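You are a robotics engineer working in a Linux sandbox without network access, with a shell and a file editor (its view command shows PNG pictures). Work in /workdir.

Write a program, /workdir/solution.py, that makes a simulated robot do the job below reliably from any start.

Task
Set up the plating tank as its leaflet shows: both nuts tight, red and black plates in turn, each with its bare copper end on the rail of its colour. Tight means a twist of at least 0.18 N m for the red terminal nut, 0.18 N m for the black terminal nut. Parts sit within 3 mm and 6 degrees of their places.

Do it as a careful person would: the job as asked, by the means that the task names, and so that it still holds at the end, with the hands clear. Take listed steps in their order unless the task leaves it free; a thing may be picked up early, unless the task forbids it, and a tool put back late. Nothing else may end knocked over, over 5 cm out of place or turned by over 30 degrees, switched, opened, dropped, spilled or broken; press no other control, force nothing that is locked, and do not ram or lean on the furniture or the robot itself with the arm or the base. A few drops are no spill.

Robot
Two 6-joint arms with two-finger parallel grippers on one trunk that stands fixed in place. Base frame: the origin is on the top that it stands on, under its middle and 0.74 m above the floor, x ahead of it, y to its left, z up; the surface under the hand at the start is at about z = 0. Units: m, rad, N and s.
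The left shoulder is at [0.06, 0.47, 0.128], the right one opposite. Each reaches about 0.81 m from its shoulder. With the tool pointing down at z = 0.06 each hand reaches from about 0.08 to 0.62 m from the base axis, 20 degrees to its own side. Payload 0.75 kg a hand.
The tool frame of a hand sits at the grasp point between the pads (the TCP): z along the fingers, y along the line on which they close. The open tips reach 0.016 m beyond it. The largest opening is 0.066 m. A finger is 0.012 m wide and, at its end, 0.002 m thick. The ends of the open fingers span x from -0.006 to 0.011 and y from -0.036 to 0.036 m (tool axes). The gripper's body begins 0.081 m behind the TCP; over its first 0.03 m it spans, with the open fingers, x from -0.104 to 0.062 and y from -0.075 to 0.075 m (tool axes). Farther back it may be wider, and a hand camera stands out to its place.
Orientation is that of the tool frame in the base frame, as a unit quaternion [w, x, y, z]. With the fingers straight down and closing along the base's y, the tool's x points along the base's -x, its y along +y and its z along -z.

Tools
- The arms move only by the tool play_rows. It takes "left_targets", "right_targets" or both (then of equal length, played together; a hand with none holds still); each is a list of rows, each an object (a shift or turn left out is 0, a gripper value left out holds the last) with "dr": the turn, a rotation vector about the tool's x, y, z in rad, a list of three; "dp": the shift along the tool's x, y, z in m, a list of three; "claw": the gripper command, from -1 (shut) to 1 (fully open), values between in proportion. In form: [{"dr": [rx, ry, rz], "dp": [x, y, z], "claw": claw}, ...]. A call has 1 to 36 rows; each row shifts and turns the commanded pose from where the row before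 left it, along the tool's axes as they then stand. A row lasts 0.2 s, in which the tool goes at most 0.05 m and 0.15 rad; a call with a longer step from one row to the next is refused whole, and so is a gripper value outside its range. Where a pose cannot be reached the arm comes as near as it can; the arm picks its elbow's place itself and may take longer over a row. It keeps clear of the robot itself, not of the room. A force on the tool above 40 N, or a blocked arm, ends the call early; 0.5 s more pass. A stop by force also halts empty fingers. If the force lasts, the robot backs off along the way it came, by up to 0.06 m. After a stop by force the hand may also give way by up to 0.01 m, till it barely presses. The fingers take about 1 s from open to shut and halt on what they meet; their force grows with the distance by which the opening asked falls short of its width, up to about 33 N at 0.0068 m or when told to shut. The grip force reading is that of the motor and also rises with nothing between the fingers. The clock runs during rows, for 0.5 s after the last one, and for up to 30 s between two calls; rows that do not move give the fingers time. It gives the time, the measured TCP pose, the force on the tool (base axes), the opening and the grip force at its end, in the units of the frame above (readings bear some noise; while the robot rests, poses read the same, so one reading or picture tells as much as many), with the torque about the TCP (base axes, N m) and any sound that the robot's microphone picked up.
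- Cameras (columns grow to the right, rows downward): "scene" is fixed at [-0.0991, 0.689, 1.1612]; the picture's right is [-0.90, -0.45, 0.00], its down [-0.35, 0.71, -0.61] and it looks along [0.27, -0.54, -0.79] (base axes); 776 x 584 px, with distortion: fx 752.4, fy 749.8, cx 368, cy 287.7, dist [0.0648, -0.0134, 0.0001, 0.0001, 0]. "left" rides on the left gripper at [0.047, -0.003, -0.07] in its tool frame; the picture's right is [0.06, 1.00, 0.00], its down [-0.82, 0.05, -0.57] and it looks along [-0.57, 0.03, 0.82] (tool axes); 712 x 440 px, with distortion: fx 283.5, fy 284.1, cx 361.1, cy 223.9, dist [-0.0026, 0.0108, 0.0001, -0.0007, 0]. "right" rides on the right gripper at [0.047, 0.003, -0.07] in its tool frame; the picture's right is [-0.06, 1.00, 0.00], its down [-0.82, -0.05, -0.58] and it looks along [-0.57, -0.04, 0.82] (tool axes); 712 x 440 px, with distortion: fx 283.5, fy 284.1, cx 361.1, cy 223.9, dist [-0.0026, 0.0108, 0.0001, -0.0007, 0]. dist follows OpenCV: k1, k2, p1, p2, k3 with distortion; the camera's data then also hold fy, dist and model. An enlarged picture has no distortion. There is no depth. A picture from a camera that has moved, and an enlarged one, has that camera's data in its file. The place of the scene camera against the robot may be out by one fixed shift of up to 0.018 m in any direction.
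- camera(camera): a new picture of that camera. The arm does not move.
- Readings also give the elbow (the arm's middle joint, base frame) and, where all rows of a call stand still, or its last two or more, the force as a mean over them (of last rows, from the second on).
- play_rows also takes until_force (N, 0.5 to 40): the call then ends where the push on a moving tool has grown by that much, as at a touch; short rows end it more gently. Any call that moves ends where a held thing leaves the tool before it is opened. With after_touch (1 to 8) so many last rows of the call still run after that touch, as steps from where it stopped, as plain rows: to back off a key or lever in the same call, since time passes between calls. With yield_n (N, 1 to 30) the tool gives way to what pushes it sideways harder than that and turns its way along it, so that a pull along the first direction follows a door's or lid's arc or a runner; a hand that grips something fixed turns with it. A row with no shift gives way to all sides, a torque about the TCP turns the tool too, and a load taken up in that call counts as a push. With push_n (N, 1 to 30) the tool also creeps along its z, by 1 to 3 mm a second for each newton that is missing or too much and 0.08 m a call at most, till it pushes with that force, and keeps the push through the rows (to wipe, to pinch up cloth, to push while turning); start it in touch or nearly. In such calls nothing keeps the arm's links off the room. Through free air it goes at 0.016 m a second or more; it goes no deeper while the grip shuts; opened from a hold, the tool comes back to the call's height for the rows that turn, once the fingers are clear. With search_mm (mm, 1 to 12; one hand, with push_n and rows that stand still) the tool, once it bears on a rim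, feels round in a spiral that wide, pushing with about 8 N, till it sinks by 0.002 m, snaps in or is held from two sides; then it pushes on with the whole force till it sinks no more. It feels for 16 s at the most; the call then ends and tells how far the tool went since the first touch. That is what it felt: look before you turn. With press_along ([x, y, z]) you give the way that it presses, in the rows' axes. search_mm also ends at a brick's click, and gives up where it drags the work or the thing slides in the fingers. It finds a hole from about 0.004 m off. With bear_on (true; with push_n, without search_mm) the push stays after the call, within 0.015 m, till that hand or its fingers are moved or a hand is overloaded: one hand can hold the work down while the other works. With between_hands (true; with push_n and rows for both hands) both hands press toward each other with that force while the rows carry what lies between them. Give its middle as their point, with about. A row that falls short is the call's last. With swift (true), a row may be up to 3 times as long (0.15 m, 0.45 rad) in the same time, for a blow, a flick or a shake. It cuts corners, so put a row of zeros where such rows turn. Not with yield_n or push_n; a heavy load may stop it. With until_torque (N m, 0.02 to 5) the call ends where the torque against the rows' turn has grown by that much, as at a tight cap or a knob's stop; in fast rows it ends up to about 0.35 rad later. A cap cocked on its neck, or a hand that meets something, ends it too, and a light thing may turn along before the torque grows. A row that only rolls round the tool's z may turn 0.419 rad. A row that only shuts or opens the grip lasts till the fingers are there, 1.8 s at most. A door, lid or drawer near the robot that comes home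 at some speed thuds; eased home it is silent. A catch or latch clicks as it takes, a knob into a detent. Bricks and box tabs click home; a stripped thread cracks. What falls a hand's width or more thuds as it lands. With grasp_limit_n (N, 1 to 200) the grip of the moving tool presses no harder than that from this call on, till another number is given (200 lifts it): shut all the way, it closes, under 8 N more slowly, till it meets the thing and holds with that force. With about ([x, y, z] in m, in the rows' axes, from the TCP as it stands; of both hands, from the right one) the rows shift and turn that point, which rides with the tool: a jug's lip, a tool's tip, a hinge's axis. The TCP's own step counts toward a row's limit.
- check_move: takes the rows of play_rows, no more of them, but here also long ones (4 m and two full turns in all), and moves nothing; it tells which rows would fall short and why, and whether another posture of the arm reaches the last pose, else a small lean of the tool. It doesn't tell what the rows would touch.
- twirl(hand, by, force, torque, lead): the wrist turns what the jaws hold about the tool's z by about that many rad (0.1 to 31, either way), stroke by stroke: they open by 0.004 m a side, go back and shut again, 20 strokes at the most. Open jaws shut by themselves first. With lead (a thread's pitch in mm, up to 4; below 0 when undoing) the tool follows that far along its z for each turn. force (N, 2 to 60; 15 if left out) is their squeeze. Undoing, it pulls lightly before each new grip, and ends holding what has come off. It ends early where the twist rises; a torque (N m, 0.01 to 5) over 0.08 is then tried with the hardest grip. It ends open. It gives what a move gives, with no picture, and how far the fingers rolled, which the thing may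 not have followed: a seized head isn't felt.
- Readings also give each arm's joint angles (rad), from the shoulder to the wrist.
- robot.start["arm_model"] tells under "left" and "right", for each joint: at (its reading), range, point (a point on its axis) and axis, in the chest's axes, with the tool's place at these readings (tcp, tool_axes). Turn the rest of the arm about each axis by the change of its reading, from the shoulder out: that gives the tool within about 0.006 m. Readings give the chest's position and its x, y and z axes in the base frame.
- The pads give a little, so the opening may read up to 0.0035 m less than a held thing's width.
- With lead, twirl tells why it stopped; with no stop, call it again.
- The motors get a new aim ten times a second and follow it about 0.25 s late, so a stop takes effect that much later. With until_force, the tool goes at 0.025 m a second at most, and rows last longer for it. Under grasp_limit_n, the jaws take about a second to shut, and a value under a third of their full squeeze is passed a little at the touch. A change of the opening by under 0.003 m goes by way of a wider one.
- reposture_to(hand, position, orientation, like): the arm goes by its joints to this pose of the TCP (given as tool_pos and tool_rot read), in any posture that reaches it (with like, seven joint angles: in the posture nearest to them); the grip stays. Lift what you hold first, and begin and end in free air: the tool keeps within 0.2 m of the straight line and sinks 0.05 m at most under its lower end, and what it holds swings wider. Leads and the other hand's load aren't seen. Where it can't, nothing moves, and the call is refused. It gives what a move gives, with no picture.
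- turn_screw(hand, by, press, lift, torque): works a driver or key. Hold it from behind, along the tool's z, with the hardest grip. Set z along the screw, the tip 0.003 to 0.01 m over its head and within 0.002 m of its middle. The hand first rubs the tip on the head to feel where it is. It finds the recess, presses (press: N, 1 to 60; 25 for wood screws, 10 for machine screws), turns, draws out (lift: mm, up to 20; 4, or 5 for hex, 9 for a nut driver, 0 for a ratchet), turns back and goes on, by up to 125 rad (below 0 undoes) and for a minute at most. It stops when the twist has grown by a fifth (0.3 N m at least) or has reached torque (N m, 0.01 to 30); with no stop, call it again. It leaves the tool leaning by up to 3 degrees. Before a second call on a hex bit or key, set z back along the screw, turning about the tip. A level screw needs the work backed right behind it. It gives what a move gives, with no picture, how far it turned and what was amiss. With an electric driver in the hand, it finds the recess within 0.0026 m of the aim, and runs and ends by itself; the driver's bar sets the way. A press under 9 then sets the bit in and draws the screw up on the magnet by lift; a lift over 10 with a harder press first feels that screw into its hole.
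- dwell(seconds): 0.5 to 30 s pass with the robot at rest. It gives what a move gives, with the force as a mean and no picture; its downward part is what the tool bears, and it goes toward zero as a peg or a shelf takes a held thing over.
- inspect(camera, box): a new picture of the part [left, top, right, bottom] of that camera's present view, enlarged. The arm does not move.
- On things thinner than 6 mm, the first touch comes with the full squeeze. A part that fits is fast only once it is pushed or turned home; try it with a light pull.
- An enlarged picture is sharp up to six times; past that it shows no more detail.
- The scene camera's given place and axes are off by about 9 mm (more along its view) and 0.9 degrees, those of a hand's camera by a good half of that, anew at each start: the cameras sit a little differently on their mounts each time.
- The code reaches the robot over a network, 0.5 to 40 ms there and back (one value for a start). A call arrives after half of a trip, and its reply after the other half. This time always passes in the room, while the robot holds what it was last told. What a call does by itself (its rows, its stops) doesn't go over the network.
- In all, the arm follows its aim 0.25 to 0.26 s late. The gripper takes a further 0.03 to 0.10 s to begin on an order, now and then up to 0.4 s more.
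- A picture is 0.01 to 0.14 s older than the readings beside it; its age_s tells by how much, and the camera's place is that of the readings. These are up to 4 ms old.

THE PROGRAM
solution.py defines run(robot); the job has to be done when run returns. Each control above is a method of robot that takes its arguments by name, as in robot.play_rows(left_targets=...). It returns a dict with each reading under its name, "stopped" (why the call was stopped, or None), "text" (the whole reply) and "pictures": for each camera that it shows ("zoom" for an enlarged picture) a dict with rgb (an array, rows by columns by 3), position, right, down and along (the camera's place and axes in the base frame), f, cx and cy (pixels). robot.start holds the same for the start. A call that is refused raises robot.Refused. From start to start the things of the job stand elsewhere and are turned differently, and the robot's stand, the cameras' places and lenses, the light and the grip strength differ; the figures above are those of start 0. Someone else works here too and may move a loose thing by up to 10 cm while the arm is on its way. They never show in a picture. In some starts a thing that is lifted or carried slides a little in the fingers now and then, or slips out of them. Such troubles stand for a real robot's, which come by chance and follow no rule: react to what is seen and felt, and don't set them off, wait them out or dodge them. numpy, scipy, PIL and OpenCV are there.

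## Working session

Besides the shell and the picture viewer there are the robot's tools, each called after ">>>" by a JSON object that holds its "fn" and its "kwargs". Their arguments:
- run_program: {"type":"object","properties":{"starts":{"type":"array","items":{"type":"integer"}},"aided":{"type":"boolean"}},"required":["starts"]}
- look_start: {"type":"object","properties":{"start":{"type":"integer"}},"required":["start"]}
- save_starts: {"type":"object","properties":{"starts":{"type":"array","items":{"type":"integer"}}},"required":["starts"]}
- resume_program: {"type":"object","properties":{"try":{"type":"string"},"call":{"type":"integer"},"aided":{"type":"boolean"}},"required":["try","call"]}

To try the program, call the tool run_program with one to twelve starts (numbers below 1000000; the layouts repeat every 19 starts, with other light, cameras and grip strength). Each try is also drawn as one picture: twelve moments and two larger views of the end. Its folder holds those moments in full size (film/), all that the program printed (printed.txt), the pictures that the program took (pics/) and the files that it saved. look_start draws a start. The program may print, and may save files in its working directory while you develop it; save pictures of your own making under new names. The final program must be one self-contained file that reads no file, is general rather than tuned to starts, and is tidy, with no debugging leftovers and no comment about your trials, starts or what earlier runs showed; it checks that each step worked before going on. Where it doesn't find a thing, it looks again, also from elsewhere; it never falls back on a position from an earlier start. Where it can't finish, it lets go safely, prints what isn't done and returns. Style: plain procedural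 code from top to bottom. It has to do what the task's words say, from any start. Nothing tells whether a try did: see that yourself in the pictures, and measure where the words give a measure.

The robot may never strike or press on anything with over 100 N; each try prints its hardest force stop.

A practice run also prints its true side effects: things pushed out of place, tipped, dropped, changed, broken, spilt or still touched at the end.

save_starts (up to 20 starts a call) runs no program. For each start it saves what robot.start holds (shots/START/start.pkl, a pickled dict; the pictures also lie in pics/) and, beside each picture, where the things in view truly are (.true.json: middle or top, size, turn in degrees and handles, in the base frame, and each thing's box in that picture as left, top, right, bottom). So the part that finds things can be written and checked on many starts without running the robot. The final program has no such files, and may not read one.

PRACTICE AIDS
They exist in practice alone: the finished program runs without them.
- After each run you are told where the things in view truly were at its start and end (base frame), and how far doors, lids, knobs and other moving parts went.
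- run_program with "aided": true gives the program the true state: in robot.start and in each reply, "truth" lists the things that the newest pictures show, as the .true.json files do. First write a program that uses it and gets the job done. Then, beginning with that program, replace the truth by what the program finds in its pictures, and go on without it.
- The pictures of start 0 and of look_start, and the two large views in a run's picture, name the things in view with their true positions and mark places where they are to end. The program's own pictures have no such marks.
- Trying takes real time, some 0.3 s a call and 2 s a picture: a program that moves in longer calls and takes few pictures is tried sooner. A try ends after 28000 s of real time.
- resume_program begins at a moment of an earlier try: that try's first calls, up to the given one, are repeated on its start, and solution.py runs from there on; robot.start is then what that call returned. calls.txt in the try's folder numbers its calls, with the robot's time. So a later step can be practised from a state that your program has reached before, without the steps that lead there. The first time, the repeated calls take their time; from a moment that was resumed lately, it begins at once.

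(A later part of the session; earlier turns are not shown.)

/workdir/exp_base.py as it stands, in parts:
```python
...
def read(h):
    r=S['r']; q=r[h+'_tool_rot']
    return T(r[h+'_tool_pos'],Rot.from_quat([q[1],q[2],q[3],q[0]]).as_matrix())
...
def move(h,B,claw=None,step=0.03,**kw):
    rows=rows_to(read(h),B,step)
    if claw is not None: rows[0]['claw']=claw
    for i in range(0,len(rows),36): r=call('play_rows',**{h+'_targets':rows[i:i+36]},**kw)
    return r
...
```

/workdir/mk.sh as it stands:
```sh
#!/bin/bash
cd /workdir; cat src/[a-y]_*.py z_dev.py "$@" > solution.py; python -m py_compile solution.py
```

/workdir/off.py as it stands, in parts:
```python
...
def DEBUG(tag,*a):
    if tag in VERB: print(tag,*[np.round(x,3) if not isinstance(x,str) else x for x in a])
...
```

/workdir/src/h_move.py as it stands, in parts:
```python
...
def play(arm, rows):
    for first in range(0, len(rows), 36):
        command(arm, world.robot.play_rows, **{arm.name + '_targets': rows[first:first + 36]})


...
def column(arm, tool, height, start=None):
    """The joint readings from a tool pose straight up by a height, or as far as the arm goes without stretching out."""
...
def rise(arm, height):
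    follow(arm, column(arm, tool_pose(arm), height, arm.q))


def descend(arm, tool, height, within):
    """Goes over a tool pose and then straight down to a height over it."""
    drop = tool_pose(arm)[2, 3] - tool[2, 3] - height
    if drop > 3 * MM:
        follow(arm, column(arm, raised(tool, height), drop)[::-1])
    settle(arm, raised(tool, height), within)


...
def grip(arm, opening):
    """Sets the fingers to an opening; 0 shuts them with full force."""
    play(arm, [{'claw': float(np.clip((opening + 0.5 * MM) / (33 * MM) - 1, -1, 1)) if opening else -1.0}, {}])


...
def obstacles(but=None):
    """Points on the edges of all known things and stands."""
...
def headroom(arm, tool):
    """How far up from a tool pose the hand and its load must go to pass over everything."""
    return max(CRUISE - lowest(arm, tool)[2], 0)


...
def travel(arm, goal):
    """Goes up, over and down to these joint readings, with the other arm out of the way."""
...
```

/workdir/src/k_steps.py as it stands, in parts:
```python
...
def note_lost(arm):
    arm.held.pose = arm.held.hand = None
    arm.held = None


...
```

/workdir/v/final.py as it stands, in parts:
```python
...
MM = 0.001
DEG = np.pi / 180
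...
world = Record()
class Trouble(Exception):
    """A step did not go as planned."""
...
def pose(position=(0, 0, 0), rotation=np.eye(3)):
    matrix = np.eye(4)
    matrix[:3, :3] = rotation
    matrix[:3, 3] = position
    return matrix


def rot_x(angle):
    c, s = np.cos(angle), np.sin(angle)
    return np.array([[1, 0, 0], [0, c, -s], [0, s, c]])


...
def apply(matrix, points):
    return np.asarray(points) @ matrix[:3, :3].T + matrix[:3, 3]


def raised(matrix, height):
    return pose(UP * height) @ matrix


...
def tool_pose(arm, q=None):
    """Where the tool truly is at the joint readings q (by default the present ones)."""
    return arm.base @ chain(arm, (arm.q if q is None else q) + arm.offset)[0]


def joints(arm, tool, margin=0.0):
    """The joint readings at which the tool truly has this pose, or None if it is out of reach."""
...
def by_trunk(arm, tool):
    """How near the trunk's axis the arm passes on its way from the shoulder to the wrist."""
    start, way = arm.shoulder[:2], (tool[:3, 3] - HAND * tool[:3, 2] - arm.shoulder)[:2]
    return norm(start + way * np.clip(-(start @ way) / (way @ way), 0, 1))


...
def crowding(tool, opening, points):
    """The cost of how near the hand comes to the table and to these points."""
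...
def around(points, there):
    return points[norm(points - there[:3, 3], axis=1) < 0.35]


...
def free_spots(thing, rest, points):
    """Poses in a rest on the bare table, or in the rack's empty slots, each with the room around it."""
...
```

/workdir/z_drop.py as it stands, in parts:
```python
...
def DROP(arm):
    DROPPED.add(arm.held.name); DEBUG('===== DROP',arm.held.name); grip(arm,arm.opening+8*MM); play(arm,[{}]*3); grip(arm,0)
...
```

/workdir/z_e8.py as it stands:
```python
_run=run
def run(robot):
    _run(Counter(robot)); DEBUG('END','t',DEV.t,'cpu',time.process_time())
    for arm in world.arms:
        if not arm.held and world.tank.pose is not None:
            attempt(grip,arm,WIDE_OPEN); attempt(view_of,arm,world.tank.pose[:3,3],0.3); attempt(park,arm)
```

>>> {"fn": "run_program", "kwargs": {"starts": [190,191,192,193,194,195,196,197,198,199,200,201]}}

```text
start 190: the program ran to its end; ended at 1643 s after 1221 calls; force stops 0; side effects: none; picture: runs/032_start190/film.png
truly, at the start (base frame, m): plating tank middle [0.268, -0.053, 0.054], turned -153.0 degrees; air sparger middle [0.319, 0.217, 0.069], turned 0.0 degrees; red bus rail middle [0.369, 0.367, 0.016], turned -159.0 degrees; black bus rail middle [0.355, 0.287, 0.023], turned 0.0 degrees; anode plate middle [0.365, -0.237, 0.062], turned -114.0 degrees; cathode plate middle [0.312, -0.354, 0.062], turned -114.0 degrees; anode plate middle [0.352, -0.266, 0.062], turned -114.0 degrees; cathode plate middle [0.299, -0.383, 0.062], turned -114.0 degrees; anode plate middle [0.338, -0.295, 0.062], turned -114.0 degrees; cathode plate middle [0.286, -0.412, 0.062], turned -114.0 degrees; anode plate middle [0.325, -0.325, 0.062], turned -114.0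 degrees; immersion heater middle [0.395, 0.145, 0.053], turned -90.0 degrees; stem thermometer middle [0.34, 0.145, 0.053], turned -90.0 degrees; reference probe middle [0.29, 0.145, 0.053], turned -90.0 degrees; red terminal nut middle [0.468, 0.112, 0.009], turned 66.0 degrees; black terminal nut middle [0.53, 0.209, 0.009], turned -104.0 degrees
truly, at the end (base frame, m): plating tank middle [0.267, -0.05, 0.054], turned -155.0 degrees; air sparger middle [0.269, -0.049, 0.077], turned -155.0 degrees; red bus rail middle [0.288, -0.095, 0.103], turned 25.0 degrees; black bus rail middle [0.246, -0.004, 0.103], turned 25.0 degrees; anode plate middle [0.333, -0.019, 0.081], turned -155.0 degrees; cathode plate middle [0.311, -0.03, 0.081], turned 25.0 degrees; anode plate middle [0.289, -0.039, 0.081], turned -155.0 degrees; cathode plate middle [0.224, -0.07, 0.081], turned 25.0 degrees; anode plate middle [0.245, -0.06, 0.081], turned -155.0 degrees; cathode plate middle [0.268, -0.05, 0.081], turned 25.0 degrees; anode plate middle [0.202, -0.08, 0.081], turned -155.0 degrees; immersion heater middle [0.364, -0.004, 0.081], turned 70.0 degrees; stem thermometer middle [0.162, -0.079, 0.081], turned 8.0 degrees; reference probe middle [0.177, -0.112, 0.081], turned 13.0 degrees; red terminal nut middle [0.194, -0.139, 0.109], turned -4.0 degrees; black terminal nut middle [0.151, -0.049, 0.109], turned 30.0 degrees
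The tank is set up.

start 191: the program ran to its end; ended at 2162 s after 1683 calls; force stops 0; side effects: none; picture: runs/032_start191/film.png
truly, at the start (base frame, m): plating tank middle [0.339, -0.001, 0.054], turned 115.0 degrees; air sparger middle [0.269, 0.267, 0.069], turned 0.0 degrees; red bus rail middle [0.377, 0.441, 0.007], turned -164.0 degrees; black bus rail middle [0.305, 0.337, 0.023], turned 0.0 degrees; anode plate middle [0.275, -0.188, 0.062], turned -96.0 degrees; cathode plate middle [0.262, -0.316, 0.062], turned -96.0 degrees; anode plate middle [0.272, -0.22, 0.062], turned -96.0 degrees; cathode plate middle [0.259, -0.348, 0.062], turned -96.0 degrees; anode plate middle [0.268, -0.252, 0.062], turned -96.0 degrees; cathode plate middle [0.256, -0.38, 0.062], turned -96.0 degrees; anode plate middle [0.265, -0.284, 0.062], turned -96.0 degrees; immersion heater middle [0.345, 0.195, 0.053], turned -90.0 degrees; stem thermometer middle [0.29, 0.195, 0.053], turned -90.0 degrees; reference probe middle [0.24, 0.195, 0.053], turned -90.0 degrees; black terminal nut middle [0.484, 0.358, 0.009], turned 95.0 degrees; rail board middle [0.305, 0.285, 0.024], turned -90.0 degrees
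truly, at the end (base frame, m): plating tank middle [0.339, 0.001, 0.054], turned 115.0 degrees; air sparger middle [0.338, -0.001, 0.077], turned 115.0 degrees; red bus rail middle [0.293, -0.021, 0.103], turned -66.0 degrees; black bus rail middle [0.385, 0.021, 0.103], turned 115.0 degrees; anode plate middle [0.33, 0.023, 0.081], turned 114.0 degrees; cathode plate middle [0.32, 0.045, 0.081], turned -66.0 degrees; anode plate middle [0.311, 0.067, 0.081], turned 114.0 degrees; cathode plate middle [0.339, 0.001, 0.081], turned -65.0 degrees; anode plate middle [0.369, -0.065, 0.081], turned 114.0 degrees; cathode plate middle [0.359, -0.043, 0.081], turned -66.0 degrees; anode plate middle [0.35, -0.021, 0.081], turned 114.0 degrees; immersion heater middle [0.383, -0.096, 0.081], turned -31.0 degrees; stem thermometer middle [0.311, 0.106, 0.081], turned 36.0 degrees; reference probe middle [0.279, 0.09, 0.081], turned -64.0 degrees; red terminal nut middle [0.25, 0.074, 0.109], turned 58.0 degrees; black terminal nut middle [0.341, 0.116, 0.109], turned -176.0 degrees
Trouble: the sparger has slid in the fingers.
Trouble: the sparger is 2.8 mm and 2 degrees off its place.
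Trouble: the sparger is 2.2 mm and 2 degrees off its place.
Trouble: the red plate 1 has slid in the fingers.
The tank is set up.

start 192: the program ran to its end; ended at 2458 s after 1611 calls; force stops 0; side effects: none; picture: runs/032_start192/film.png
truly, at the start (base frame, m): plating tank middle [0.363, 0.009, 0.054], turned -14.0 degrees; air sparger middle [0.314, 0.302, 0.069], turned -1.0 degrees; red bus rail middle [0.305, 0.499, 0.007], turned 8.0 degrees; black bus rail middle [0.35, 0.372, 0.023], turned -1.0 degrees; anode plate middle [0.309, -0.141, 0.062], turned -94.0 degrees; cathode plate middle [0.299, -0.268, 0.062], turned -94.0 degrees; anode plate middle [0.306, -0.172, 0.062], turned -94.0 degrees; cathode plate middle [0.296, -0.3, 0.062], turned -94.0 degrees; anode plate middle [0.304, -0.204, 0.062], turned -94.0 degrees; cathode plate middle [0.294, -0.332, 0.062], turned -94.0 degrees; anode plate middle [0.301, -0.236, 0.062], turned -94.0 degrees; immersion heater middle [0.389, 0.229, 0.053], turned -91.0 degrees; stem thermometer middle [0.334, 0.23, 0.053], turned -91.0 degrees; reference probe middle [0.284, 0.23, 0.053], turned -91.0 degrees; red terminal nut middle [0.471, 0.333, 0.017], turned 71.0 degrees; black terminal nut middle [0.54, 0.335, 0.009], turned 145.0 degrees
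truly, at the end (base frame, m): plating tank middle [0.361, 0.006, 0.054], turned -15.0 degrees; air sparger middle [0.36, 0.006, 0.077], turned -16.0 degrees; red bus rail middle [0.374, 0.054, 0.103], turned 165.0 degrees; black bus rail middle [0.347, -0.042, 0.103], turned 165.0 degrees; anode plate middle [0.43, -0.014, 0.081], turned -15.0 degrees; cathode plate middle [0.406, -0.007, 0.081], turned 165.0 degrees; anode plate middle [0.383, -0.001, 0.081], turned -15.0 degrees; cathode plate middle [0.315, 0.019, 0.081], turned 165.0 degrees; anode plate middle [0.292, 0.025, 0.081], turned -15.0 degrees; cathode plate middle [0.361, 0.006, 0.081], turned 165.0 degrees; anode plate middle [0.337, 0.012, 0.081], turned -15.0 degrees; immersion heater middle [0.258, 0.033, 0.081], turned -134.0 degrees; stem thermometer middle [0.459, -0.039, 0.081], turned 3.0 degrees; reference probe middle [0.469, -0.005, 0.081], turned -26.0 degrees; red terminal nut middle [0.474, 0.026, 0.109], turned 56.0 degrees; black terminal nut middle [0.448, -0.07, 0.109], turned -45.0 degrees
Trouble: the right arm was stopped (stopped in row 10 (right hand): the held thing left the tool; the commanded pose is now the measured one).
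Trouble: the right arm was stopped (stopped in row 11 (right hand): the held thing left the tool; the commanded pose is now the measured one).
Trouble: the right arm was stopped (stopped in row 10 (right hand): the held thing left the tool; the commanded pose is now the measured one).
The tank is set up.

start 193: the program ran to its end; ended at 1781 s after 1322 calls; force stops 0; side effects: none; picture: runs/032_start193/film.png
truly, at the start (base frame, m): plating tank middle [0.238, -0.023, 0.054], turned -16.0 degrees; air sparger middle [0.219, 0.267, 0.069], turned 0.0 degrees; red bus rail middle [0.255, 0.383, 0.023], turned 0.0 degrees; black bus rail middle [0.304, 0.416, 0.007], turned -3.0 degrees; anode plate middle [0.208, -0.188, 0.062], turned -107.0 degrees; cathode plate middle [0.172, -0.311, 0.062], turned -107.0 degrees; anode plate middle [0.199, -0.219, 0.062], turned -107.0 degrees; cathode plate middle [0.162, -0.342, 0.062], turned -107.0 degrees; anode plate middle [0.19, -0.25, 0.062], turned -107.0 degrees; cathode plate middle [0.153, -0.372, 0.062], turned -107.0 degrees; anode plate middle [0.181, -0.28, 0.062], turned -107.0 degrees; immersion heater middle [0.295, 0.195, 0.053], turned -90.0 degrees; stem thermometer middle [0.24, 0.195, 0.053], turned -90.0 degrees; reference probe middle [0.19, 0.195, 0.053], turned -90.0 degrees; red terminal nut middle [0.339, 0.109, 0.009], turned -162.0 degrees; black terminal nut middle [0.127, 0.109, 0.009], turned -74.0 degrees
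truly, at the end (base frame, m): plating tank middle [0.237, -0.023, 0.054], turned -15.0 degrees; air sparger middle [0.237, -0.022, 0.077], turned -15.0 degrees; red bus rail middle [0.249, 0.025, 0.103], turned 165.0 degrees; black bus rail middle [0.223, -0.071, 0.103], turned 164.0 degrees; anode plate middle [0.167, -0.004, 0.081], turned -15.0 degrees; cathode plate middle [0.19, -0.009, 0.081], turned 165.0 degrees; anode plate middle [0.305, -0.042, 0.081], turned -15.0 degrees; cathode plate middle [0.283, -0.035, 0.081], turned 165.0 degrees; anode plate middle [0.213, -0.016, 0.081], turned -15.0 degrees; cathode plate middle [0.237, -0.022, 0.081], turned 165.0 degrees; anode plate middle [0.26, -0.029, 0.081], turned -15.0 degrees; immersion heater middle [0.134, 0.006, 0.081], turned 140.0 degrees; stem thermometer middle [0.335, -0.069, 0.081], turned 137.0 degrees; reference probe middle [0.344, -0.034, 0.081], turned 30.0 degrees; red terminal nut middle [0.35, -0.002, 0.109], turned 132.0 degrees; black terminal nut middle [0.324, -0.098, 0.109], turned -127.0 degrees
Trouble: the sparger is not where it was.
The tank is set up.

start 194: the program ran to its end; ended at 1814 s after 1272 calls; force stops 0; side effects: none; picture: runs/032_start194/film.png
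truly, at the start (base frame, m): plating tank middle [0.328, 0.19, 0.054], turned 17.0 degrees; air sparger middle [0.31, 0.411, 0.069], turned 2.0 degrees; red bus rail middle [0.459, 0.508, 0.017], turned 176.0 degrees; black bus rail middle [0.287, 0.597, 0.007], turned -176.0 degrees; anode plate middle [0.27, -0.043, 0.062], turned -94.0 degrees; cathode plate middle [0.261, -0.17, 0.062], turned -94.0 degrees; anode plate middle [0.268, -0.075, 0.062], turned -94.0 degrees; cathode plate middle [0.259, -0.202, 0.062], turned -94.0 degrees; anode plate middle [0.266, -0.107, 0.062], turned -94.0 degrees; cathode plate middle [0.256, -0.234, 0.062], turned -94.0 degrees; anode plate middle [0.263, -0.139, 0.062], turned -94.0 degrees; immersion heater middle [0.389, 0.342, 0.053], turned -88.0 degrees; stem thermometer middle [0.334, 0.34, 0.053], turned -88.0 degrees; reference probe middle [0.284, 0.338, 0.053], turned -88.0 degrees; red terminal nut middle [0.227, 0.488, 0.017], turned -166.0 degrees; black terminal nut middle [0.542, 0.452, 0.009], turned 57.0 degrees
truly, at the end (base frame, m): plating tank middle [0.328, 0.191, 0.054], turned 17.0 degrees; air sparger middle [0.328, 0.19, 0.077], turned 17.0 degrees; red bus rail middle [0.313, 0.238, 0.103], turned -163.0 degrees; black bus rail middle [0.343, 0.143, 0.103], turned 17.0 degrees; anode plate middle [0.306, 0.183, 0.081], turned 18.0 degrees; cathode plate middle [0.328, 0.19, 0.081], turned -162.0 degrees; anode plate middle [0.352, 0.197, 0.081], turned 17.0 degrees; cathode plate middle [0.373, 0.206, 0.081], turned -162.0 degrees; anode plate middle [0.397, 0.212, 0.081], turned 18.0 degrees; cathode plate middle [0.282, 0.176, 0.081], turned -163.0 degrees; anode plate middle [0.26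, 0.17, 0.081], turned 17.0 degrees; immersion heater middle [0.227, 0.159, 0.081], turned 52.0 degrees; stem thermometer middle [0.436, 0.205, 0.081], turned 35.0 degrees; reference probe middle [0.424, 0.24, 0.081], turned -117.0 degrees; red terminal nut middle [0.413, 0.269, 0.109], turned -92.0 degrees; black terminal nut middle [0.442, 0.174, 0.109], turned 81.0 degrees
Trouble: the black nut is not where it was.
The black nut is not to be seen.
Trouble: the red plate 1 has slid in the fingers.
The tank is set up.

start 195: the program ran to its end; ended at 2036 s after 1496 calls; force stops 0; side effects: none; picture: runs/032_start195/film.png
truly, at the start (base frame, m): plating tank middle [0.19, 0.135, 0.054], turned 168.0 degrees; air sparger middle [0.315, 0.421, 0.069], turned 6.0 degrees; red bus rail middle [0.274, 0.581, 0.012], turned -142.0 degrees; black bus rail middle [0.343, 0.494, 0.023], turned 6.0 degrees; anode plate middle [0.337, -0.017, 0.062], turned -101.0 degrees; cathode plate middle [0.311, -0.142, 0.062], turned -101.0 degrees; anode plate middle [0.33, -0.048, 0.062], turned -101.0 degrees; cathode plate middle [0.305, -0.174, 0.062], turned -101.0 degrees; anode plate middle [0.324, -0.08, 0.062], turned -101.0 degrees; cathode plate middle [0.299, -0.205, 0.062], turned -101.0 degrees; anode plate middle [0.318, -0.111, 0.062], turned -101.0 degrees; immersion heater middle [0.398, 0.357, 0.053], turned -84.0 degrees; stem thermometer middle [0.343, 0.351, 0.053], turned -84.0 degrees; reference probe middle [0.293, 0.346, 0.053], turned -84.0 degrees; red terminal nut middle [0.407, 0.104, 0.009], turned 164.0 degrees; black terminal nut middle [0.409, 0.192, 0.009], turned 142.0 degrees
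truly, at the end (base frame, m): plating tank middle [0.189, 0.137, 0.054], turned 167.0 degrees; air sparger middle [0.19, 0.136, 0.077], turned 167.0 degrees; red bus rail middle [0.178, 0.088, 0.103], turned -13.0 degrees; black bus rail middle [0.2, 0.186, 0.103], turned 167.0 degrees; anode plate middle [0.119, 0.153, 0.081], turned 167.0 degrees; cathode plate middle [0.142, 0.147, 0.081], turned -13.0 degrees; anode plate middle [0.259, 0.12, 0.081], turned 167.0 degrees; cathode plate middle [0.189, 0.135, 0.081], turned -13.0 degrees; anode plate middle [0.166, 0.142, 0.081], turned 167.0 degrees; cathode plate middle [0.236, 0.127, 0.081], turned -13.0 degrees; anode plate middle [0.212, 0.131, 0.081], turned 167.0 degrees; immersion heater middle [0.294, 0.113, 0.081], turned 68.0 degrees; stem thermometer middle [0.089, 0.179, 0.081], turned -164.0 degrees; reference probe middle [0.081, 0.143, 0.081], turned -147.0 degrees; red terminal nut middle [0.077, 0.112, 0.109], turned -143.0 degrees; black terminal nut middle [0.099, 0.21, 0.109], turned 97.0 degrees
Trouble: the red plate 3 has slid in the fingers.
Trouble: the red plate 3 has slid in the fingers.
Trouble: the red plate 3 has slid in the fingers.
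Trouble: the red plate 3 has slid in the fingers.
The tank is set up.

start 196: the program ran to its end; ended at 2052 s after 1375 calls; force stops 0; side effects: none; picture: runs/032_start196/film.png
truly, at the start (base frame, m): plating tank middle [0.263, -0.034, 0.054], turned -179.0 degrees; air sparger middle [0.318, 0.284, 0.069], turned 1.0 degrees; red bus rail middle [0.366, 0.477, 0.007], turned 163.0 degrees; black bus rail middle [0.353, 0.355, 0.023], turned 1.0 degrees; anode plate middle [0.272, -0.19, 0.062], turned -76.0 degrees; cathode plate middle [0.303, -0.314, 0.062], turned -76.0 degrees; anode plate middle [0.28, -0.221, 0.062], turned -76.0 degrees; cathode plate middle [0.311, -0.345, 0.062], turned -76.0 degrees; anode plate middle [0.288, -0.252, 0.062], turned -76.0 degrees; cathode plate middle [0.318, -0.376, 0.062], turned -76.0 degrees; anode plate middle [0.295, -0.283, 0.062], turned -76.0 degrees; immersion heater middle [0.396, 0.214, 0.053], turned -89.0 degrees; stem thermometer middle [0.341, 0.213, 0.053], turned -89.0 degrees; reference probe middle [0.291, 0.212, 0.053], turned -89.0 degrees; red terminal nut middle [0.464, 0.208, 0.017], turned 0.0 degrees; black terminal nut middle [0.512, 0.382, 0.013], turned -89.0 degrees
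truly, at the end (base frame, m): plating tank middle [0.264, -0.036, 0.054], turned -178.0 degrees; air sparger middle [0.264, -0.036, 0.077], turned -178.0 degrees; red bus rail middle [0.265, -0.085, 0.103], turned -178.0 degrees; black bus rail middle [0.263, 0.014, 0.103], turned 1.0 degrees; anode plate middle [0.192, -0.038, 0.081], turned -179.0 degrees; cathode plate middle [0.216, -0.036, 0.081], turned 2.0 degrees; anode plate middle [0.336, -0.033, 0.081], turned -179.0 degrees; cathode plate middle [0.264, -0.036, 0.081], turned 1.0 degrees; anode plate middle [0.288, -0.036, 0.081], turned -179.0 degrees; cathode plate middle [0.312, -0.034, 0.081], turned 1.0 degrees; anode plate middle [0.24, -0.035, 0.081], turned -179.0 degrees; immersion heater middle [0.371, -0.032, 0.081], turned 62.0 degrees; stem thermometer middle [0.157, -0.021, 0.081], turned -27.0 degrees; reference probe middle [0.157, -0.057, 0.081], turned -28.0 degrees; red terminal nut middle [0.161, -0.088, 0.109], turned 104.0 degrees; black terminal nut middle [0.158, 0.012, 0.109], turned -130.0 degrees
Trouble: the red nut is not where it was.
Trouble: the right arm was stopped (stopped in row 9 (right hand): the held thing left the tool; the commanded pose is now the measured one).
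Trouble: the right arm was stopped (stopped in row 10 (right hand): the held thing left the tool; the commanded pose is now the measured one).
The tank is set up.

start 197: the program ran to its end; ended at 1918 s after 1389 calls; force stops 0; side effects: none; picture: runs/032_start197/film.png
truly, at the start (base frame, m): plating tank middle [0.3, -0.104, 0.054], turned -88.0 degrees; air sparger middle [0.319, 0.167, 0.069], turned 0.0 degrees; red bus rail middle [0.441, 0.316, 0.012], turned 10.0 degrees; black bus rail middle [0.447, 0.108, 0.015], turned 97.0 degrees; anode plate middle [0.326, -0.284, 0.062], turned -89.0 degrees; cathode plate middle [0.328, -0.412, 0.062], turned -89.0 degrees; anode plate middle [0.326, -0.316, 0.062], turned -89.0 degrees; cathode plate middle [0.329, -0.444, 0.062], turned -89.0 degrees; anode plate middle [0.327, -0.348, 0.062], turned -89.0 degrees; cathode plate middle [0.329, -0.476, 0.062], turned -89.0 degrees; anode plate middle [0.328, -0.38, 0.062], turned -89.0 degrees; immersion heater middle [0.395, 0.095, 0.053], turned -90.0 degrees; stem thermometer middle [0.34, 0.095, 0.053], turned -90.0 degrees; reference probe middle [0.29, 0.095, 0.053], turned -90.0 degrees; red terminal nut middle [0.514, 0.254, 0.009], turned -169.0 degrees; black terminal nut middle [0.446, -0.117, 0.009], turned 48.0 degrees
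truly, at the end (base frame, m): plating tank middle [0.297, -0.104, 0.054], turned -89.0 degrees; air sparger middle [0.298, -0.104, 0.077], turned -89.0 degrees; red bus rail middle [0.348, -0.104, 0.103], turned 91.0 degrees; black bus rail middle [0.247, -0.104, 0.103], turned 90.0 degrees; anode plate middle [0.296, -0.032, 0.081], turned -89.0 degrees; cathode plate middle [0.298, -0.152, 0.081], turned 90.0 degrees; anode plate middle [0.299, -0.176, 0.081], turned -89.0 degrees; cathode plate middle [0.297, -0.057, 0.081], turned 90.0 degrees; anode plate middle [0.298, -0.128, 0.081], turned -90.0 degrees; cathode plate middle [0.299, -0.104, 0.081], turned 90.0 degrees; anode plate middle [0.298, -0.08, 0.081], turned -90.0 degrees; immersion heater middle [0.296, 0.002, 0.081], turned 86.0 degrees; stem thermometer middle [0.28, -0.211, 0.081], turned 31.0 degrees; reference probe middle [0.316, -0.211, 0.081], turned -138.0 degrees; red terminal nut middle [0.348, -0.208, 0.109], turned 33.0 degrees; black terminal nut middle [0.248, -0.209, 0.109], turned -121.0 degrees
Trouble: the sparger is not where it was.
Trouble: the black plate 2 has slid in the fingers.
Trouble: the right arm was stopped (stopped in row 9 (right hand): the held thing left the tool; the commanded pose is now the measured one).
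Trouble: the black plate 1 has slid in the fingers.
The tank is set up.

start 198: the program ran to its end; ended at 1943 s after 1424 calls; force stops 0; side effects: none; picture: runs/032_start198/film.png
truly, at the start (base frame, m): plating tank middle [0.225, 0.013, 0.054], turned -9.0 degrees; air sparger middle [0.271, 0.266, 0.069], turned -2.0 degrees; red bus rail middle [0.344, 0.451, 0.007], turned -6.0 degrees; black bus rail middle [0.233, 0.341, 0.021], turned 5.0 degrees; anode plate middle [0.244, -0.187, 0.062], turned -78.0 degrees; cathode plate middle [0.271, -0.312, 0.062], turned -78.0 degrees; anode plate middle [0.251, -0.218, 0.062], turned -78.0 degrees; cathode plate middle [0.277, -0.343, 0.062], turned -78.0 degrees; anode plate middle [0.258, -0.25, 0.062], turned -78.0 degrees; cathode plate middle [0.284, -0.375, 0.062], turned -78.0 degrees; anode plate middle [0.264, -0.281, 0.062], turned -78.0 degrees; immersion heater middle [0.343, 0.191, 0.053], turned -92.0 degrees; stem thermometer middle [0.289, 0.193, 0.053], turned -92.0 degrees; reference probe middle [0.239, 0.195, 0.053], turned -92.0 degrees; red terminal nut middle [0.433, 0.348, 0.017], turned -134.0 degrees; black terminal nut middle [0.19, 0.164, 0.011], turned 66.0 degrees
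truly, at the end (base frame, m): plating tank middle [0.228, 0.018, 0.054], turned -7.0 degrees; air sparger middle [0.226, 0.019, 0.077], turned -7.0 degrees; red bus rail middle [0.234, 0.067, 0.103], turned 173.0 degrees; black bus rail middle [0.222, -0.032, 0.103], turned 173.0 degrees; anode plate middle [0.3, 0.01, 0.081], turned -6.0 degrees; cathode plate middle [0.276, 0.013, 0.081], turned 173.0 degrees; anode plate middle [0.252, 0.016, 0.081], turned -7.0 degrees; cathode plate middle [0.18, 0.024, 0.081], turned 174.0 degrees; anode plate middle [0.157, 0.027, 0.081], turned -7.0 degrees; cathode plate middle [0.228, 0.018, 0.081], turned 173.0 degrees; anode plate middle [0.205, 0.021, 0.081], turned -7.0 degrees; immersion heater middle [0.122, 0.03, 0.081], turned -91.0 degrees; stem thermometer middle [0.332, -0.013, 0.081], turned -26.0 degrees; reference probe middle [0.337, 0.023, 0.081], turned -22.0 degrees; red terminal nut middle [0.337, 0.056, 0.109], turned 134.0 degrees; black terminal nut middle [0.326, -0.044, 0.109], turned 148.0 degrees
The tank is set up.

start 199: the program ran to its end; ended at 1684 s after 1319 calls; force stops 0; side effects: none; picture: runs/032_start199/film.png
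truly, at the start (base frame, m): plating tank middle [0.362, 0.05, 0.054], turned 105.0 degrees; air sparger middle [0.319, 0.317, 0.069], turned 0.0 degrees; red bus rail middle [0.381, 0.492, 0.007], turned 11.0 degrees; black bus rail middle [0.388, 0.409, 0.023], turned 164.0 degrees; anode plate middle [0.239, -0.14, 0.062], turned -85.0 degrees; cathode plate middle [0.251, -0.268, 0.062], turned -85.0 degrees; anode plate middle [0.242, -0.172, 0.062], turned -85.0 degrees; cathode plate middle [0.254, -0.3, 0.062], turned -85.0 degrees; anode plate middle [0.245, -0.204, 0.062], turned -85.0 degrees; cathode plate middle [0.257, -0.331, 0.062], turned -85.0 degrees; anode plate middle [0.248, -0.236, 0.062], turned -85.0 degrees; immersion heater middle [0.395, 0.245, 0.053], turned -90.0 degrees; stem thermometer middle [0.34, 0.245, 0.053], turned -90.0 degrees; reference probe middle [0.29, 0.245, 0.053], turned -90.0 degrees; red terminal nut middle [0.492, 0.068, 0.009], turned 36.0 degrees; black terminal nut middle [0.213, 0.157, 0.009], turned 29.0 degrees
truly, at the end (base frame, m): plating tank middle [0.361, 0.051, 0.054], turned 105.0 degrees; air sparger middle [0.362, 0.051, 0.077], turned 105.0 degrees; red bus rail middle [0.313, 0.037, 0.103], turned -75.0 degrees; black bus rail middle [0.409, 0.064, 0.103], turned -75.0 degrees; anode plate middle [0.38, -0.018, 0.081], turned 105.0 degrees; cathode plate middle [0.361, 0.051, 0.081], turned -74.0 degrees; anode plate middle [0.368, 0.028, 0.081], turned 106.0 degrees; cathode plate middle [0.375, 0.005, 0.081], turned -75.0 degrees; anode plate middle [0.356, 0.074, 0.081], turned 106.0 degrees; cathode plate middle [0.349, 0.097, 0.081], turned -75.0 degrees; anode plate middle [0.344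, 0.12, 0.081], turned 106.0 degrees; immersion heater middle [0.39, -0.053, 0.081], turned 2.0 degrees; stem thermometer middle [0.351, 0.158, 0.081], turned -105.0 degrees; reference probe middle [0.317, 0.149, 0.081], turned 37.0 degrees; red terminal nut middle [0.286, 0.138, 0.109], turned 53.0 degrees; black terminal nut middle [0.382, 0.164, 0.109], turned 97.0 degrees
Trouble: the red nut has slid in the fingers.
The tank is set up.

start 200: the program ran to its end; ended at 1659 s after 1212 calls; force stops 0; side effects: none; picture: runs/032_start200/film.png
truly, at the start (base frame, m): plating tank middle [0.3, -0.059, 0.054], turned -160.0 degrees; air sparger middle [0.319, 0.217, 0.069], turned 0.0 degrees; red bus rail middle [0.392, 0.328, 0.023], turned 173.0 degrees; black bus rail middle [0.33, 0.391, 0.007], turned 176.0 degrees; anode plate middle [0.318, -0.244, 0.062], turned -89.0 degrees; cathode plate middle [0.32, -0.372, 0.062], turned -89.0 degrees; anode plate middle [0.318, -0.276, 0.062], turned -89.0 degrees; cathode plate middle [0.321, -0.404, 0.062], turned -89.0 degrees; anode plate middle [0.319, -0.308, 0.062], turned -89.0 degrees; cathode plate middle [0.321, -0.436, 0.062], turned -89.0 degrees; anode plate middle [0.319, -0.34, 0.062], turned -89.0 degrees; immersion heater middle [0.395, 0.145, 0.053], turned -90.0 degrees; stem thermometer middle [0.34, 0.145, 0.053], turned -90.0 degrees; reference probe middle [0.29, 0.145, 0.053], turned -90.0 degrees; red terminal nut middle [0.473, 0.038, 0.009], turned -89.0 degrees; black terminal nut middle [0.171, 0.103, 0.009], turned -15.0 degrees
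truly, at the end (base frame, m): plating tank middle [0.3, -0.06, 0.054], turned -160.0 degrees; air sparger middle [0.3, -0.059, 0.077], turned -160.0 degrees; red bus rail middle [0.318, -0.106, 0.103], turned 20.0 degrees; black bus rail middle [0.283, -0.014, 0.103], turned 20.0 degrees; anode plate middle [0.323, -0.051, 0.081], turned -160.0 degrees; cathode plate middle [0.3, -0.06, 0.081], turned 20.0 degrees; anode plate middle [0.368, -0.035, 0.081], turned -160.0 degrees; cathode plate middle [0.345, -0.043, 0.081], turned 20.0 degrees; anode plate middle [0.233, -0.085, 0.081], turned -160.0 degrees; cathode plate middle [0.256, -0.077, 0.081], turned 20.0 degrees; anode plate middle [0.278, -0.067, 0.081], turned -160.0 degrees; immersion heater middle [0.401, -0.022, 0.081], turned -147.0 degrees; stem thermometer middle [0.194, -0.081, 0.081], turned 23.0 degrees; reference probe middle [0.206, -0.114, 0.081], turned 126.0 degrees; red terminal nut middle [0.22, -0.143, 0.109], turned -19.0 degrees; black terminal nut middle [0.185, -0.049, 0.109], turned 109.0 degrees
Trouble: the red plate 4 has slid in the fingers.
Trouble: the black plate 3 has slid in the fingers.
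The tank is set up.

start 201: the program ran to its end; ended at 1969 s after 1481 calls; force stops 0; side effects: none; picture: runs/032_start201/film.png
truly, at the start (base frame, m): plating tank middle [0.244, 0.0, 0.054], turned -82.0 degrees; air sparger middle [0.265, 0.27, 0.069], turned -1.0 degrees; red bus rail middle [0.317, 0.483, 0.011], turned 81.0 degrees; black bus rail middle [0.431, 0.335, 0.017], turned 0.0 degrees; anode plate middle [0.272, -0.184, 0.062], turned -100.0 degrees; cathode plate middle [0.25, -0.31, 0.062], turned -100.0 degrees; anode plate middle [0.267, -0.216, 0.062], turned -100.0 degrees; cathode plate middle [0.245, -0.342, 0.062], turned -100.0 degrees; anode plate middle [0.261, -0.247, 0.062], turned -100.0 degrees; cathode plate middle [0.239, -0.373, 0.062], turned -100.0 degrees; anode plate middle [0.256, -0.279, 0.062], turned -100.0 degrees; immersion heater middle [0.34, 0.196, 0.053], turned -91.0 degrees; stem thermometer middle [0.285, 0.197, 0.053], turned -91.0 degrees; reference probe middle [0.235, 0.198, 0.053], turned -91.0 degrees; red terminal nut middle [0.462, 0.283, 0.013], turned 89.0 degrees; black terminal nut middle [0.391, -0.141, 0.009], turned -124.0 degrees
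truly, at the end (base frame, m): plating tank middle [0.248, 0.001, 0.054], turned -80.0 degrees; air sparger middle [0.248, 0.003, 0.077], turned -79.0 degrees; red bus rail middle [0.297, 0.01, 0.103], turned 101.0 degrees; black bus rail middle [0.199, -0.008, 0.103], turned -79.0 degrees; anode plate middle [0.235, 0.072, 0.081], turned -80.0 degrees; cathode plate middle [0.256, -0.047, 0.081], turned 101.0 degrees; anode plate middle [0.244, 0.025, 0.081], turned -79.0 degrees; cathode plate middle [0.24, 0.049, 0.081], turned 101.0 degrees; anode plate middle [0.252, -0.023, 0.081], turned -79.0 degrees; cathode plate middle [0.248, 0.001, 0.081], turned 101.0 degrees; anode plate middle [0.261, -0.07, 0.081], turned -79.0 degrees; immersion heater middle [0.229, 0.106, 0.081], turned 169.0 degrees; stem thermometer middle [0.25, -0.108, 0.081], turned -33.0 degrees; reference probe middle [0.285, -0.101, 0.081], turned -6.0 degrees; red terminal nut middle [0.316, -0.092, 0.109], turned -3.0 degrees; black terminal nut middle [0.218, -0.11, 0.109], turned 132.0 degrees
The tank is set up.
```

```bash
cd /workdir; for r in runs/032_start*; do echo -n "${r: -3} "; grep "placed sparger" $r/debug.txt | tail -1; done; ls runs/032_start198/film; python -c "
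from PIL import Image; print(Image.open('runs/032_start198/film.png').size)"
```

```text
190 placed sparger 1.38 0.2 [-1.3  0.5 -0.3 -2.3  2.7  0.6]
191 placed sparger 1.56 0.06 [-0.8  1.2 -0.5  0.1  1.   0.2]
192 placed sparger 0.5 0.23 [-0.4  0.3 -0.1 -0.8  3.9 -0.8]
193 placed sparger 1.0 0.11 [ 0.6  0.8 -0.2  0.9  1.6 -0.5]
194 placed sparger 1.03 0.31 [ 0.7 -0.7 -0.2 -1.2  5.2 -0.9]
195 placed sparger 1.0 0.22 [-0.3  1.  -0.   1.8  3.3 -1.1]
196 placed sparger 0.47 0.06 [ 0.4  0.2 -0.1  0.   0.9 -0.6]
197 placed sparger 0.9 0.26 [ 0.5  0.8 -0.2  3.2  3.2  0.1]
198 placed sparger 1.08 0.19 [-1.   0.4 -0.3  2.4  0.4 -2.3]
199 placed sparger 1.35 0.61 [  0.3  -1.5   0.4  -1.1  -0.9 -10.6]
200 placed sparger 1.11 0.14 [ 0.9 -0.6  0.1  2.3 -0.2  0.5]
201 placed sparger 0.84 0.26 [-0.8  0.3 -0.5  1.3  2.9  3.2]
00_0s.png
01_57s.png
02_105s.png
03_201s.png
04_317s.png
05_440s.png
06_683s.png
07_891s.png
08_1104s.png
09_1364s.png
10_1593s.png
11_1943s.png
(1280, 1000)
```

View /workdir/runs/032_start198/film.png

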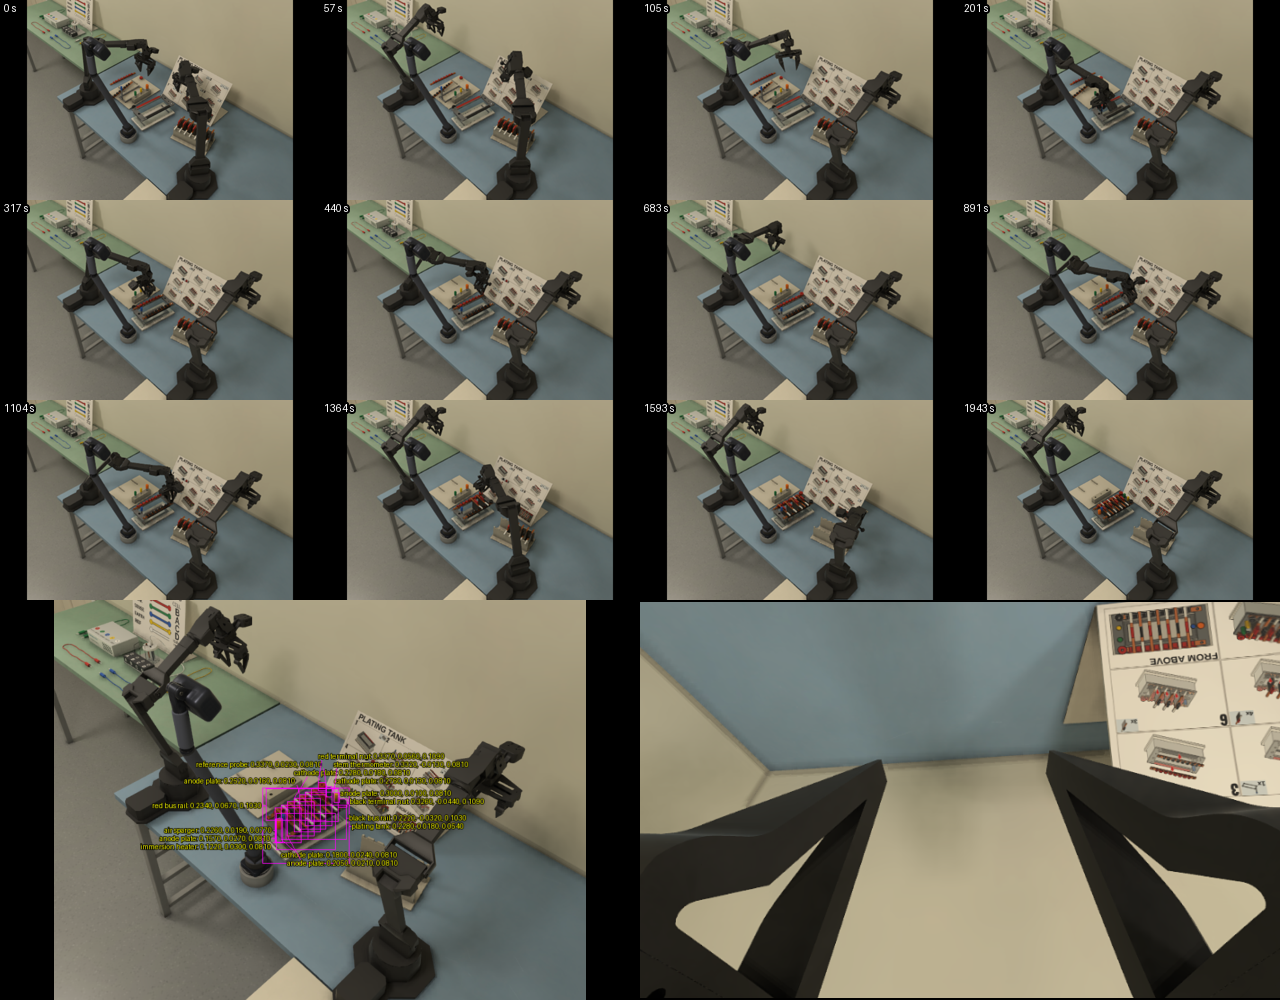

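```bash
cd /workdir && for s in 192 196 197; do echo "== $s"; grep -n "STOP" -B7 -A3 runs/032_start$s/debug.txt | grep -v "lower\|settle" | cut -c1-170; done | head -90; grep -h "^=====\|TROUBLE\|^plan" runs/032_start192/debug.txt | cut -c1-110 | sed -n '14,60p'
```

```text
== 192
1546-follow right [ 1.5 -2.3 -0.6 -1.5  2.1 -0.5] [-1.  1.  1. -1. -1. -1.] [ -4.4 -10.3  -5.1   4.4  11.6 -16.2]
1548-follow right [ 0.3  0.2 -4.1  2.8  3.9 -4.9] [-1.  1.  1. -1. -1.  1.] [ -5.1  -9.2  -4.7   5.1  10.5 -15.9]
1550-follow right [-1.1 -1.9  2.1  1.7 -3.5 -1.5] [ 0.  1.  1. -1. -1.  1.] [ -5.3  -9.3  -2.7   3.7   8.6 -13.5]
1552-gripped red plate 1 7.1 7.9 [ 0.1  0.5 -0.   1.4  0.5 -1. ] 33.4
1553:STOP play_rows 826 t: 1332.1
1554-left_tool_pos: [0.354, 0.469, 0.3766]
1555-left_tool_rot: [0.146, -0.001, 0.989, -0.002]
1556-left_wrist_force: [0.5, -0.6, 0.2]
--
2258-follow right [ 0.4 -2.8  4.4  0.2 -5.8 -2.8] [ 0.  1.  1.  0. -1. -1.] [ 0.5 -2.4  5.7  1.5 -3.8  5. ]
2260-follow right [ 0.7  4.1 -3.2 -2.   0.7  0. ] [-1.  1.  1.  1. -1.  0.] [ 0.3 -1.   3.5  1.4 -0.9  6.5]
2262-follow right [ 0.8  0.7 -2.9 -0.8  2.6  0. ] [ 0.  0.  1.  1. -1.  0.] [-0.  -3.1  5.1  2.4 -1.3  6.5]
2264-gripped black plate 3 7.3 7.9 [ 0.2  0.2 -0.7  1.1 -0.4  0.5] 33.5
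2265:STOP play_rows 1212 t: 1830.3
2266-left_tool_pos: [0.3505, 0.4716, 0.3762]
2267-left_tool_rot: [0.143, -0.003, 0.99, 0.001]
2268-left_wrist_force: [0.4, 0.3, -0.7]
--
2512-follow right [-0.5  1.6 -0.7 -0.4 -1.7 -1.6] [ 0.  1.  1.  0. -1.  1.] [ 0.5 -7.3  6.1 -1.3  1.6  2.2]
2514-follow right [ 0.1 -0.1 -5.2  0.1  4.9  0. ] [ 0.  1.  1.  0. -1.  0.] [ 0.8 -8.1  6.4 -1.1  2.5  3. ]
2516-follow right [-0.7 -2.7  1.5 -0.5  1.   0. ] [ 0.  1.  1.  0. -1.  0.] [ 0.7 -8.   9.  -1.1  0.   3. ]
2518-gripped black plate 3 7.1 7.9 [ 0.4 -0.8 -0.3 -0.1 -0.4  1.7] 33.2
2519:STOP play_rows 1326 t: 2034.2
2520-left_tool_pos: [0.3485, 0.4711, 0.3751]
2521-left_tool_rot: [0.143, -0.005, 0.99, 0.0]
2522-left_wrist_force: [0.3, -0.9, -0.1]
== 196
1860-follow right [ 3.3  1.3  0.7 -2.  -1.5  2.6] [-1.  1.  1.  0. -1. -1.] [ 3.8 -0.7  3.  -2.3 -1.3  7.4]
1862-follow right [ 1.8 -2.3  2.2 -0.5 -0.8  0. ] [-1.  1.  1.  0. -1.  0.] [ 2.2 -1.4  2.6 -1.3 -0.5  6.1]
1864-follow right [-0.2 -3.2  4.9 -0.6 -4.8  0.3] [-1.  1.  1.  0. -1.  1.] [ 1.3 -0.2  1.5 -1.  -0.1  6.1]
1866-gripped black plate 2 31.5 31.6 [-0.4 -0.6  0.5 -2.   2.3 -1.4] 33.1
1867:STOP play_rows 936 t: 1378.6
1868-left_tool_pos: [0.3533, 0.472, 0.3784]
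1869-left_tool_rot: [0.149, -0.002, 0.989, -0.007]
1870-left_wrist_force: [-0.3, 0.1, 0.2]
--
2213-follow right [ 1.4 -2.3 -0.5 -2.  -0.6  4.7] [-1.  1.  1.  1. -1. -1.] [ 1.  -0.6 -0.2 -1.5 -0.9  3. ]
2215-follow right [ 1.7 -3.   3.2 -2.8 -4.7  3.9] [-1.  1.  1.  1. -1. -1.] [ 0.3  0.6  0.1 -0.5 -0.7  0.7]
2217-follow right [-1.3 -0.1 -0.2  0.6 -2.1  0.3] [-1.  1.  1.  1. -1. -1.] [-0.6  2.1 -1.5  1.   1.7 -1.3]
2219-gripped black plate 2 31.3 31.6 [ 0.4  0.2  0.4 -2.7  0.   2.2] 33.0
2220:STOP play_rows 1104 t: 1638.0
2221-left_tool_pos: [0.3504, 0.4727, 0.3775]
2222-left_tool_rot: [0.14, -0.004, 0.99, 0.002]
2223-left_wrist_force: [1.8, -0.5, 1.8]
== 197
2155-follow right [-6.5  1.1 -2.4  1.6  3.  -5.9] [-1.  1.  1. -1. -1.  1.] [-4.8 -7.5 -1.2 -2.5  9.2 -1.8]
2157-follow right [ 1.1  0.1 -0.6 -0.4  0.1  5.9] [ 1.  1.  1. -1. -1.  1.] [-1.5 -8.  -0.  -3.3  7.7  1.1]
2159-follow right [ 0.6 -2.9  1.7 -2.1  1.   3.7] [-1.  1.  1.  0. -1. -1.] [-2.1 -8.1  0.3 -3.1  7.7 -1.8]
2161-gripped black plate 1 31.3 31.6 [-0.8 -0.2  0.6  0.2 -1.9  2.2] 32.8
2162:STOP play_rows 1018 t: 1399.7
2163-left_tool_pos: [0.3526, 0.4709, 0.3744]
2164-left_tool_rot: [0.141, 0.0, 0.99, 0.0]
2165-left_wrist_force: [-0.5, -0.7, 0.2]
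===== black nut on stud call 577 t 909.9 cpu 68.84
===== red plate 1 call 808 t 1308.7 cpu 78.71
plan red plate 1 right 24 0 1.1 direct
TROUBLE the right arm was stopped (stopped in row 10 (right hand): the held thing left the tool; the commanded
===== red plate 4 call 861 t 1439.5 cpu 86.49
plan red plate 4 right 16 0 0.62 direct
===== red plate 3 call 937 t 1536.4 cpu 88.78
plan red plate 3 right 24 0 0.92 direct
===== red plate 2 call 1002 t 1619.2 cpu 91.22
plan red plate 2 right -16 180 0.6 direct
===== red plate 1 call 1060 t 1677.2 cpu 93.34
plan red plate 1 right 32 270 3.03 direct
===== black plate 2 call 1126 t 1736.4 cpu 95.85
plan black plate 2 right 16 180 3.72 direct
===== black plate 3 call 1193 t 1805.9 cpu 98.06
plan black plate 3 right 16 180 3.37 direct
TROUBLE the right arm was stopped (stopped in row 11 (right hand): the held thing left the tool; the commanded
===== black plate 1 call 1247 t 1934.2 cpu 109.12
plan black plate 1 right 16 180 3.45 direct
===== black plate 3 call 1308 t 2010.5 cpu 110.48
plan black plate 3 right 8 180 2.99 direct
TROUBLE the right arm was stopped (stopped in row 10 (right hand): the held thing left the tool; the commanded
===== black plate 3 call 1361 t 2134.7 cpu 125.39
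plan black plate 3 right 8 180 3.27 direct
===== heater call 1429 t 2220.0 cpu 127.08
plan heater left 0 210 0.6 direct
===== probe call 1485 t 2283.2 cpu 129.62
plan probe left -32 30 5.2 direct
===== thermometer call 1542 t 2347.3 cpu 133.11
plan thermometer left -32 60 6.68 direct
```

```bash
cd /workdir && for r in runs/02[2479]_start* runs/032_start*; do python - "$r" <<'E'
import sys,re
r=sys.argv[1]; cur=None; o=[]
try: L=open(r+'/debug.txt').read().split('\n')
except: sys.exit()
last=''
for l in L:
    if l.startswith('====='): cur=l[6:].split(' call')[0]; stage=''
    if l.startswith('gripped'): stage='lift'
    if l.startswith('slid'): stage='carry'
    if l.startswith('TROUBLE') and ('left the tool' in l or 'slipped out' in l): o.append(f'{cur}/{stage}/'+(re.search(r'row (\d+)',l) or [0,'?'])[1])
if o: print(r[5:],o,open(r+'/printed.txt').read().strip().split('\n')[-1][:50])
E
done; cat z_drop.py
```

```text
022_start115 ['black plate 1/lift/9'] The tank is set up.
022_start117 ['red plate 1/lift/9', 'red plate 1/lift/10'] The tank is set up.
022_start120 ['red plate 3/lift/11'] The tank is set up.
022_start124 ['black nut on stud/lift/3'] Not done: heater, probe, thermometer.
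022_start125 ['black plate 2/lift/9'] The tank is set up.
024_start129 ['red plate 2/lift/9'] The tank is set up.
027_start152 ['red plate 4/lift/?', 'red plate 4/lift/1'] The tank is set up.
027_start154 ['black plate 3/lift/11'] The tank is set up.
027_start158 ['black plate 2/lift/9'] The tank is set up.
027_start166 ['red plate 1/lift/11'] The tank is set up.
029_start175 ['red rail/lift/14'] The tank is set up.
029_start180 ['red plate 4/lift/11', 'black plate 1/lift/10'] The tank is set up.
029_start182 ['red plate 4/lift/10'] The tank is set up.
029_start183 ['black plate 3/lift/9'] The tank is set up.
029_start189 ['sparger/carry/30'] Not done: red plate 1, red plate 2, red plate 3, r
032_start192 ['red plate 1/lift/10', 'black plate 3/lift/11', 'black plate 3/lift/10'] The tank is set up.
032_start196 ['black plate 2/lift/9', 'black plate 2/lift/10'] The tank is set up.
032_start197 ['black plate 1/lift/9'] The tank is set up.
# practice only: let things go once, to try the recovery
STEPS = ['sparger', 'rail', 'heater', 'probe', 'thermometer', 'black plate']
DROPPED=set(); _rise=rise; _travel=travel
def DROP(arm):
    DROPPED.add(arm.held.name); DEBUG('===== DROP',arm.held.name); grip(arm,arm.opening+8*MM); play(arm,[{}]*3); grip(arm,0)
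def rise(arm,height):
    _rise(arm,height)
    t=arm.held
    if t and t.name not in DROPPED and t.kind in ('sparger','rail','probe') and abs(height-t.lift)<1e-9: DROP(arm)
    if t and t.kind=='plate' and not any('plate' in n for n in DROPPED) and abs(height-t.lift)>1e-9:
        spots=[s for g,s in free_spots(t,t.rests[1],obstacles(t)) if g>0.035 and norm(s[:2,3]-arm.shoulder[:2])<0.42 and norm(s[:2,3]-arm.shoulder[:2])>0.25]
        if spots:
            T=tool_pose(arm); T[:2,3]=spots[len(spots)//2][:2,3]; q=joints(arm,T)
            if q is not None: _travel(arm,q); DROP(arm)
```

```bash
cd /workdir && cat > z_e16.py <<'E'
# practice only: lay the sparger on its side once, to try the recovery
STEPS = ['sparger']
DROPPED=set(); _put=put
def put(thing,move):
    if DROPPED: return _put(thing,move)
    DROPPED.add(1); arm=move.arm; best=None; pts=obstacles(thing)
    for rest in thing.rests[1:]:
        sp=free_spots(thing,rest,pts)
        for k in world.random.permutation(len(sp))[:1500]:
            gap,spot=sp[k]
            for back in (0,15,30):
                s=np.sign(rest.rotation[2,1]); T=spot@pose(rotation=rot_x(-s*back*DEG)); T=raised(T,0.012-apply(T,thing.shape.corners)[:,2].min())
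                tool=T@inv(thing.pose); q=joints(arm,tool,0.1)
                if q is None or joints(arm,raised(tool,0.1),0.1) is None or q[2]<0.6: continue
                c=crowding(tool,0.03,around(pts,tool))+back/10-min(gap,0.04)*100+(by_trunk(arm,tool)<0.13)*100
                if best is None or c<best[0]: best=c,tool,gap,back
    if best is None or best[0]>20: DEBUG('===== no drop'); return _put(thing,move)
    c,tool,gap,back=best; DEBUG('===== DROP',c,gap*1000,back,tool[:3,3]*1000)
    travel(arm,column(arm,tool,0.15)[-1]); descend(arm,tool,0.0,0.003)
    grip(arm,arm.opening+20*MM); play(arm,[{}]*3); note_lost(arm); rise(arm,headroom(arm,tool_pose(arm)))
    raise Trouble('practice drop')
E
./mk.sh z_e16.py z_e8.py
```

```text
(no output)
```

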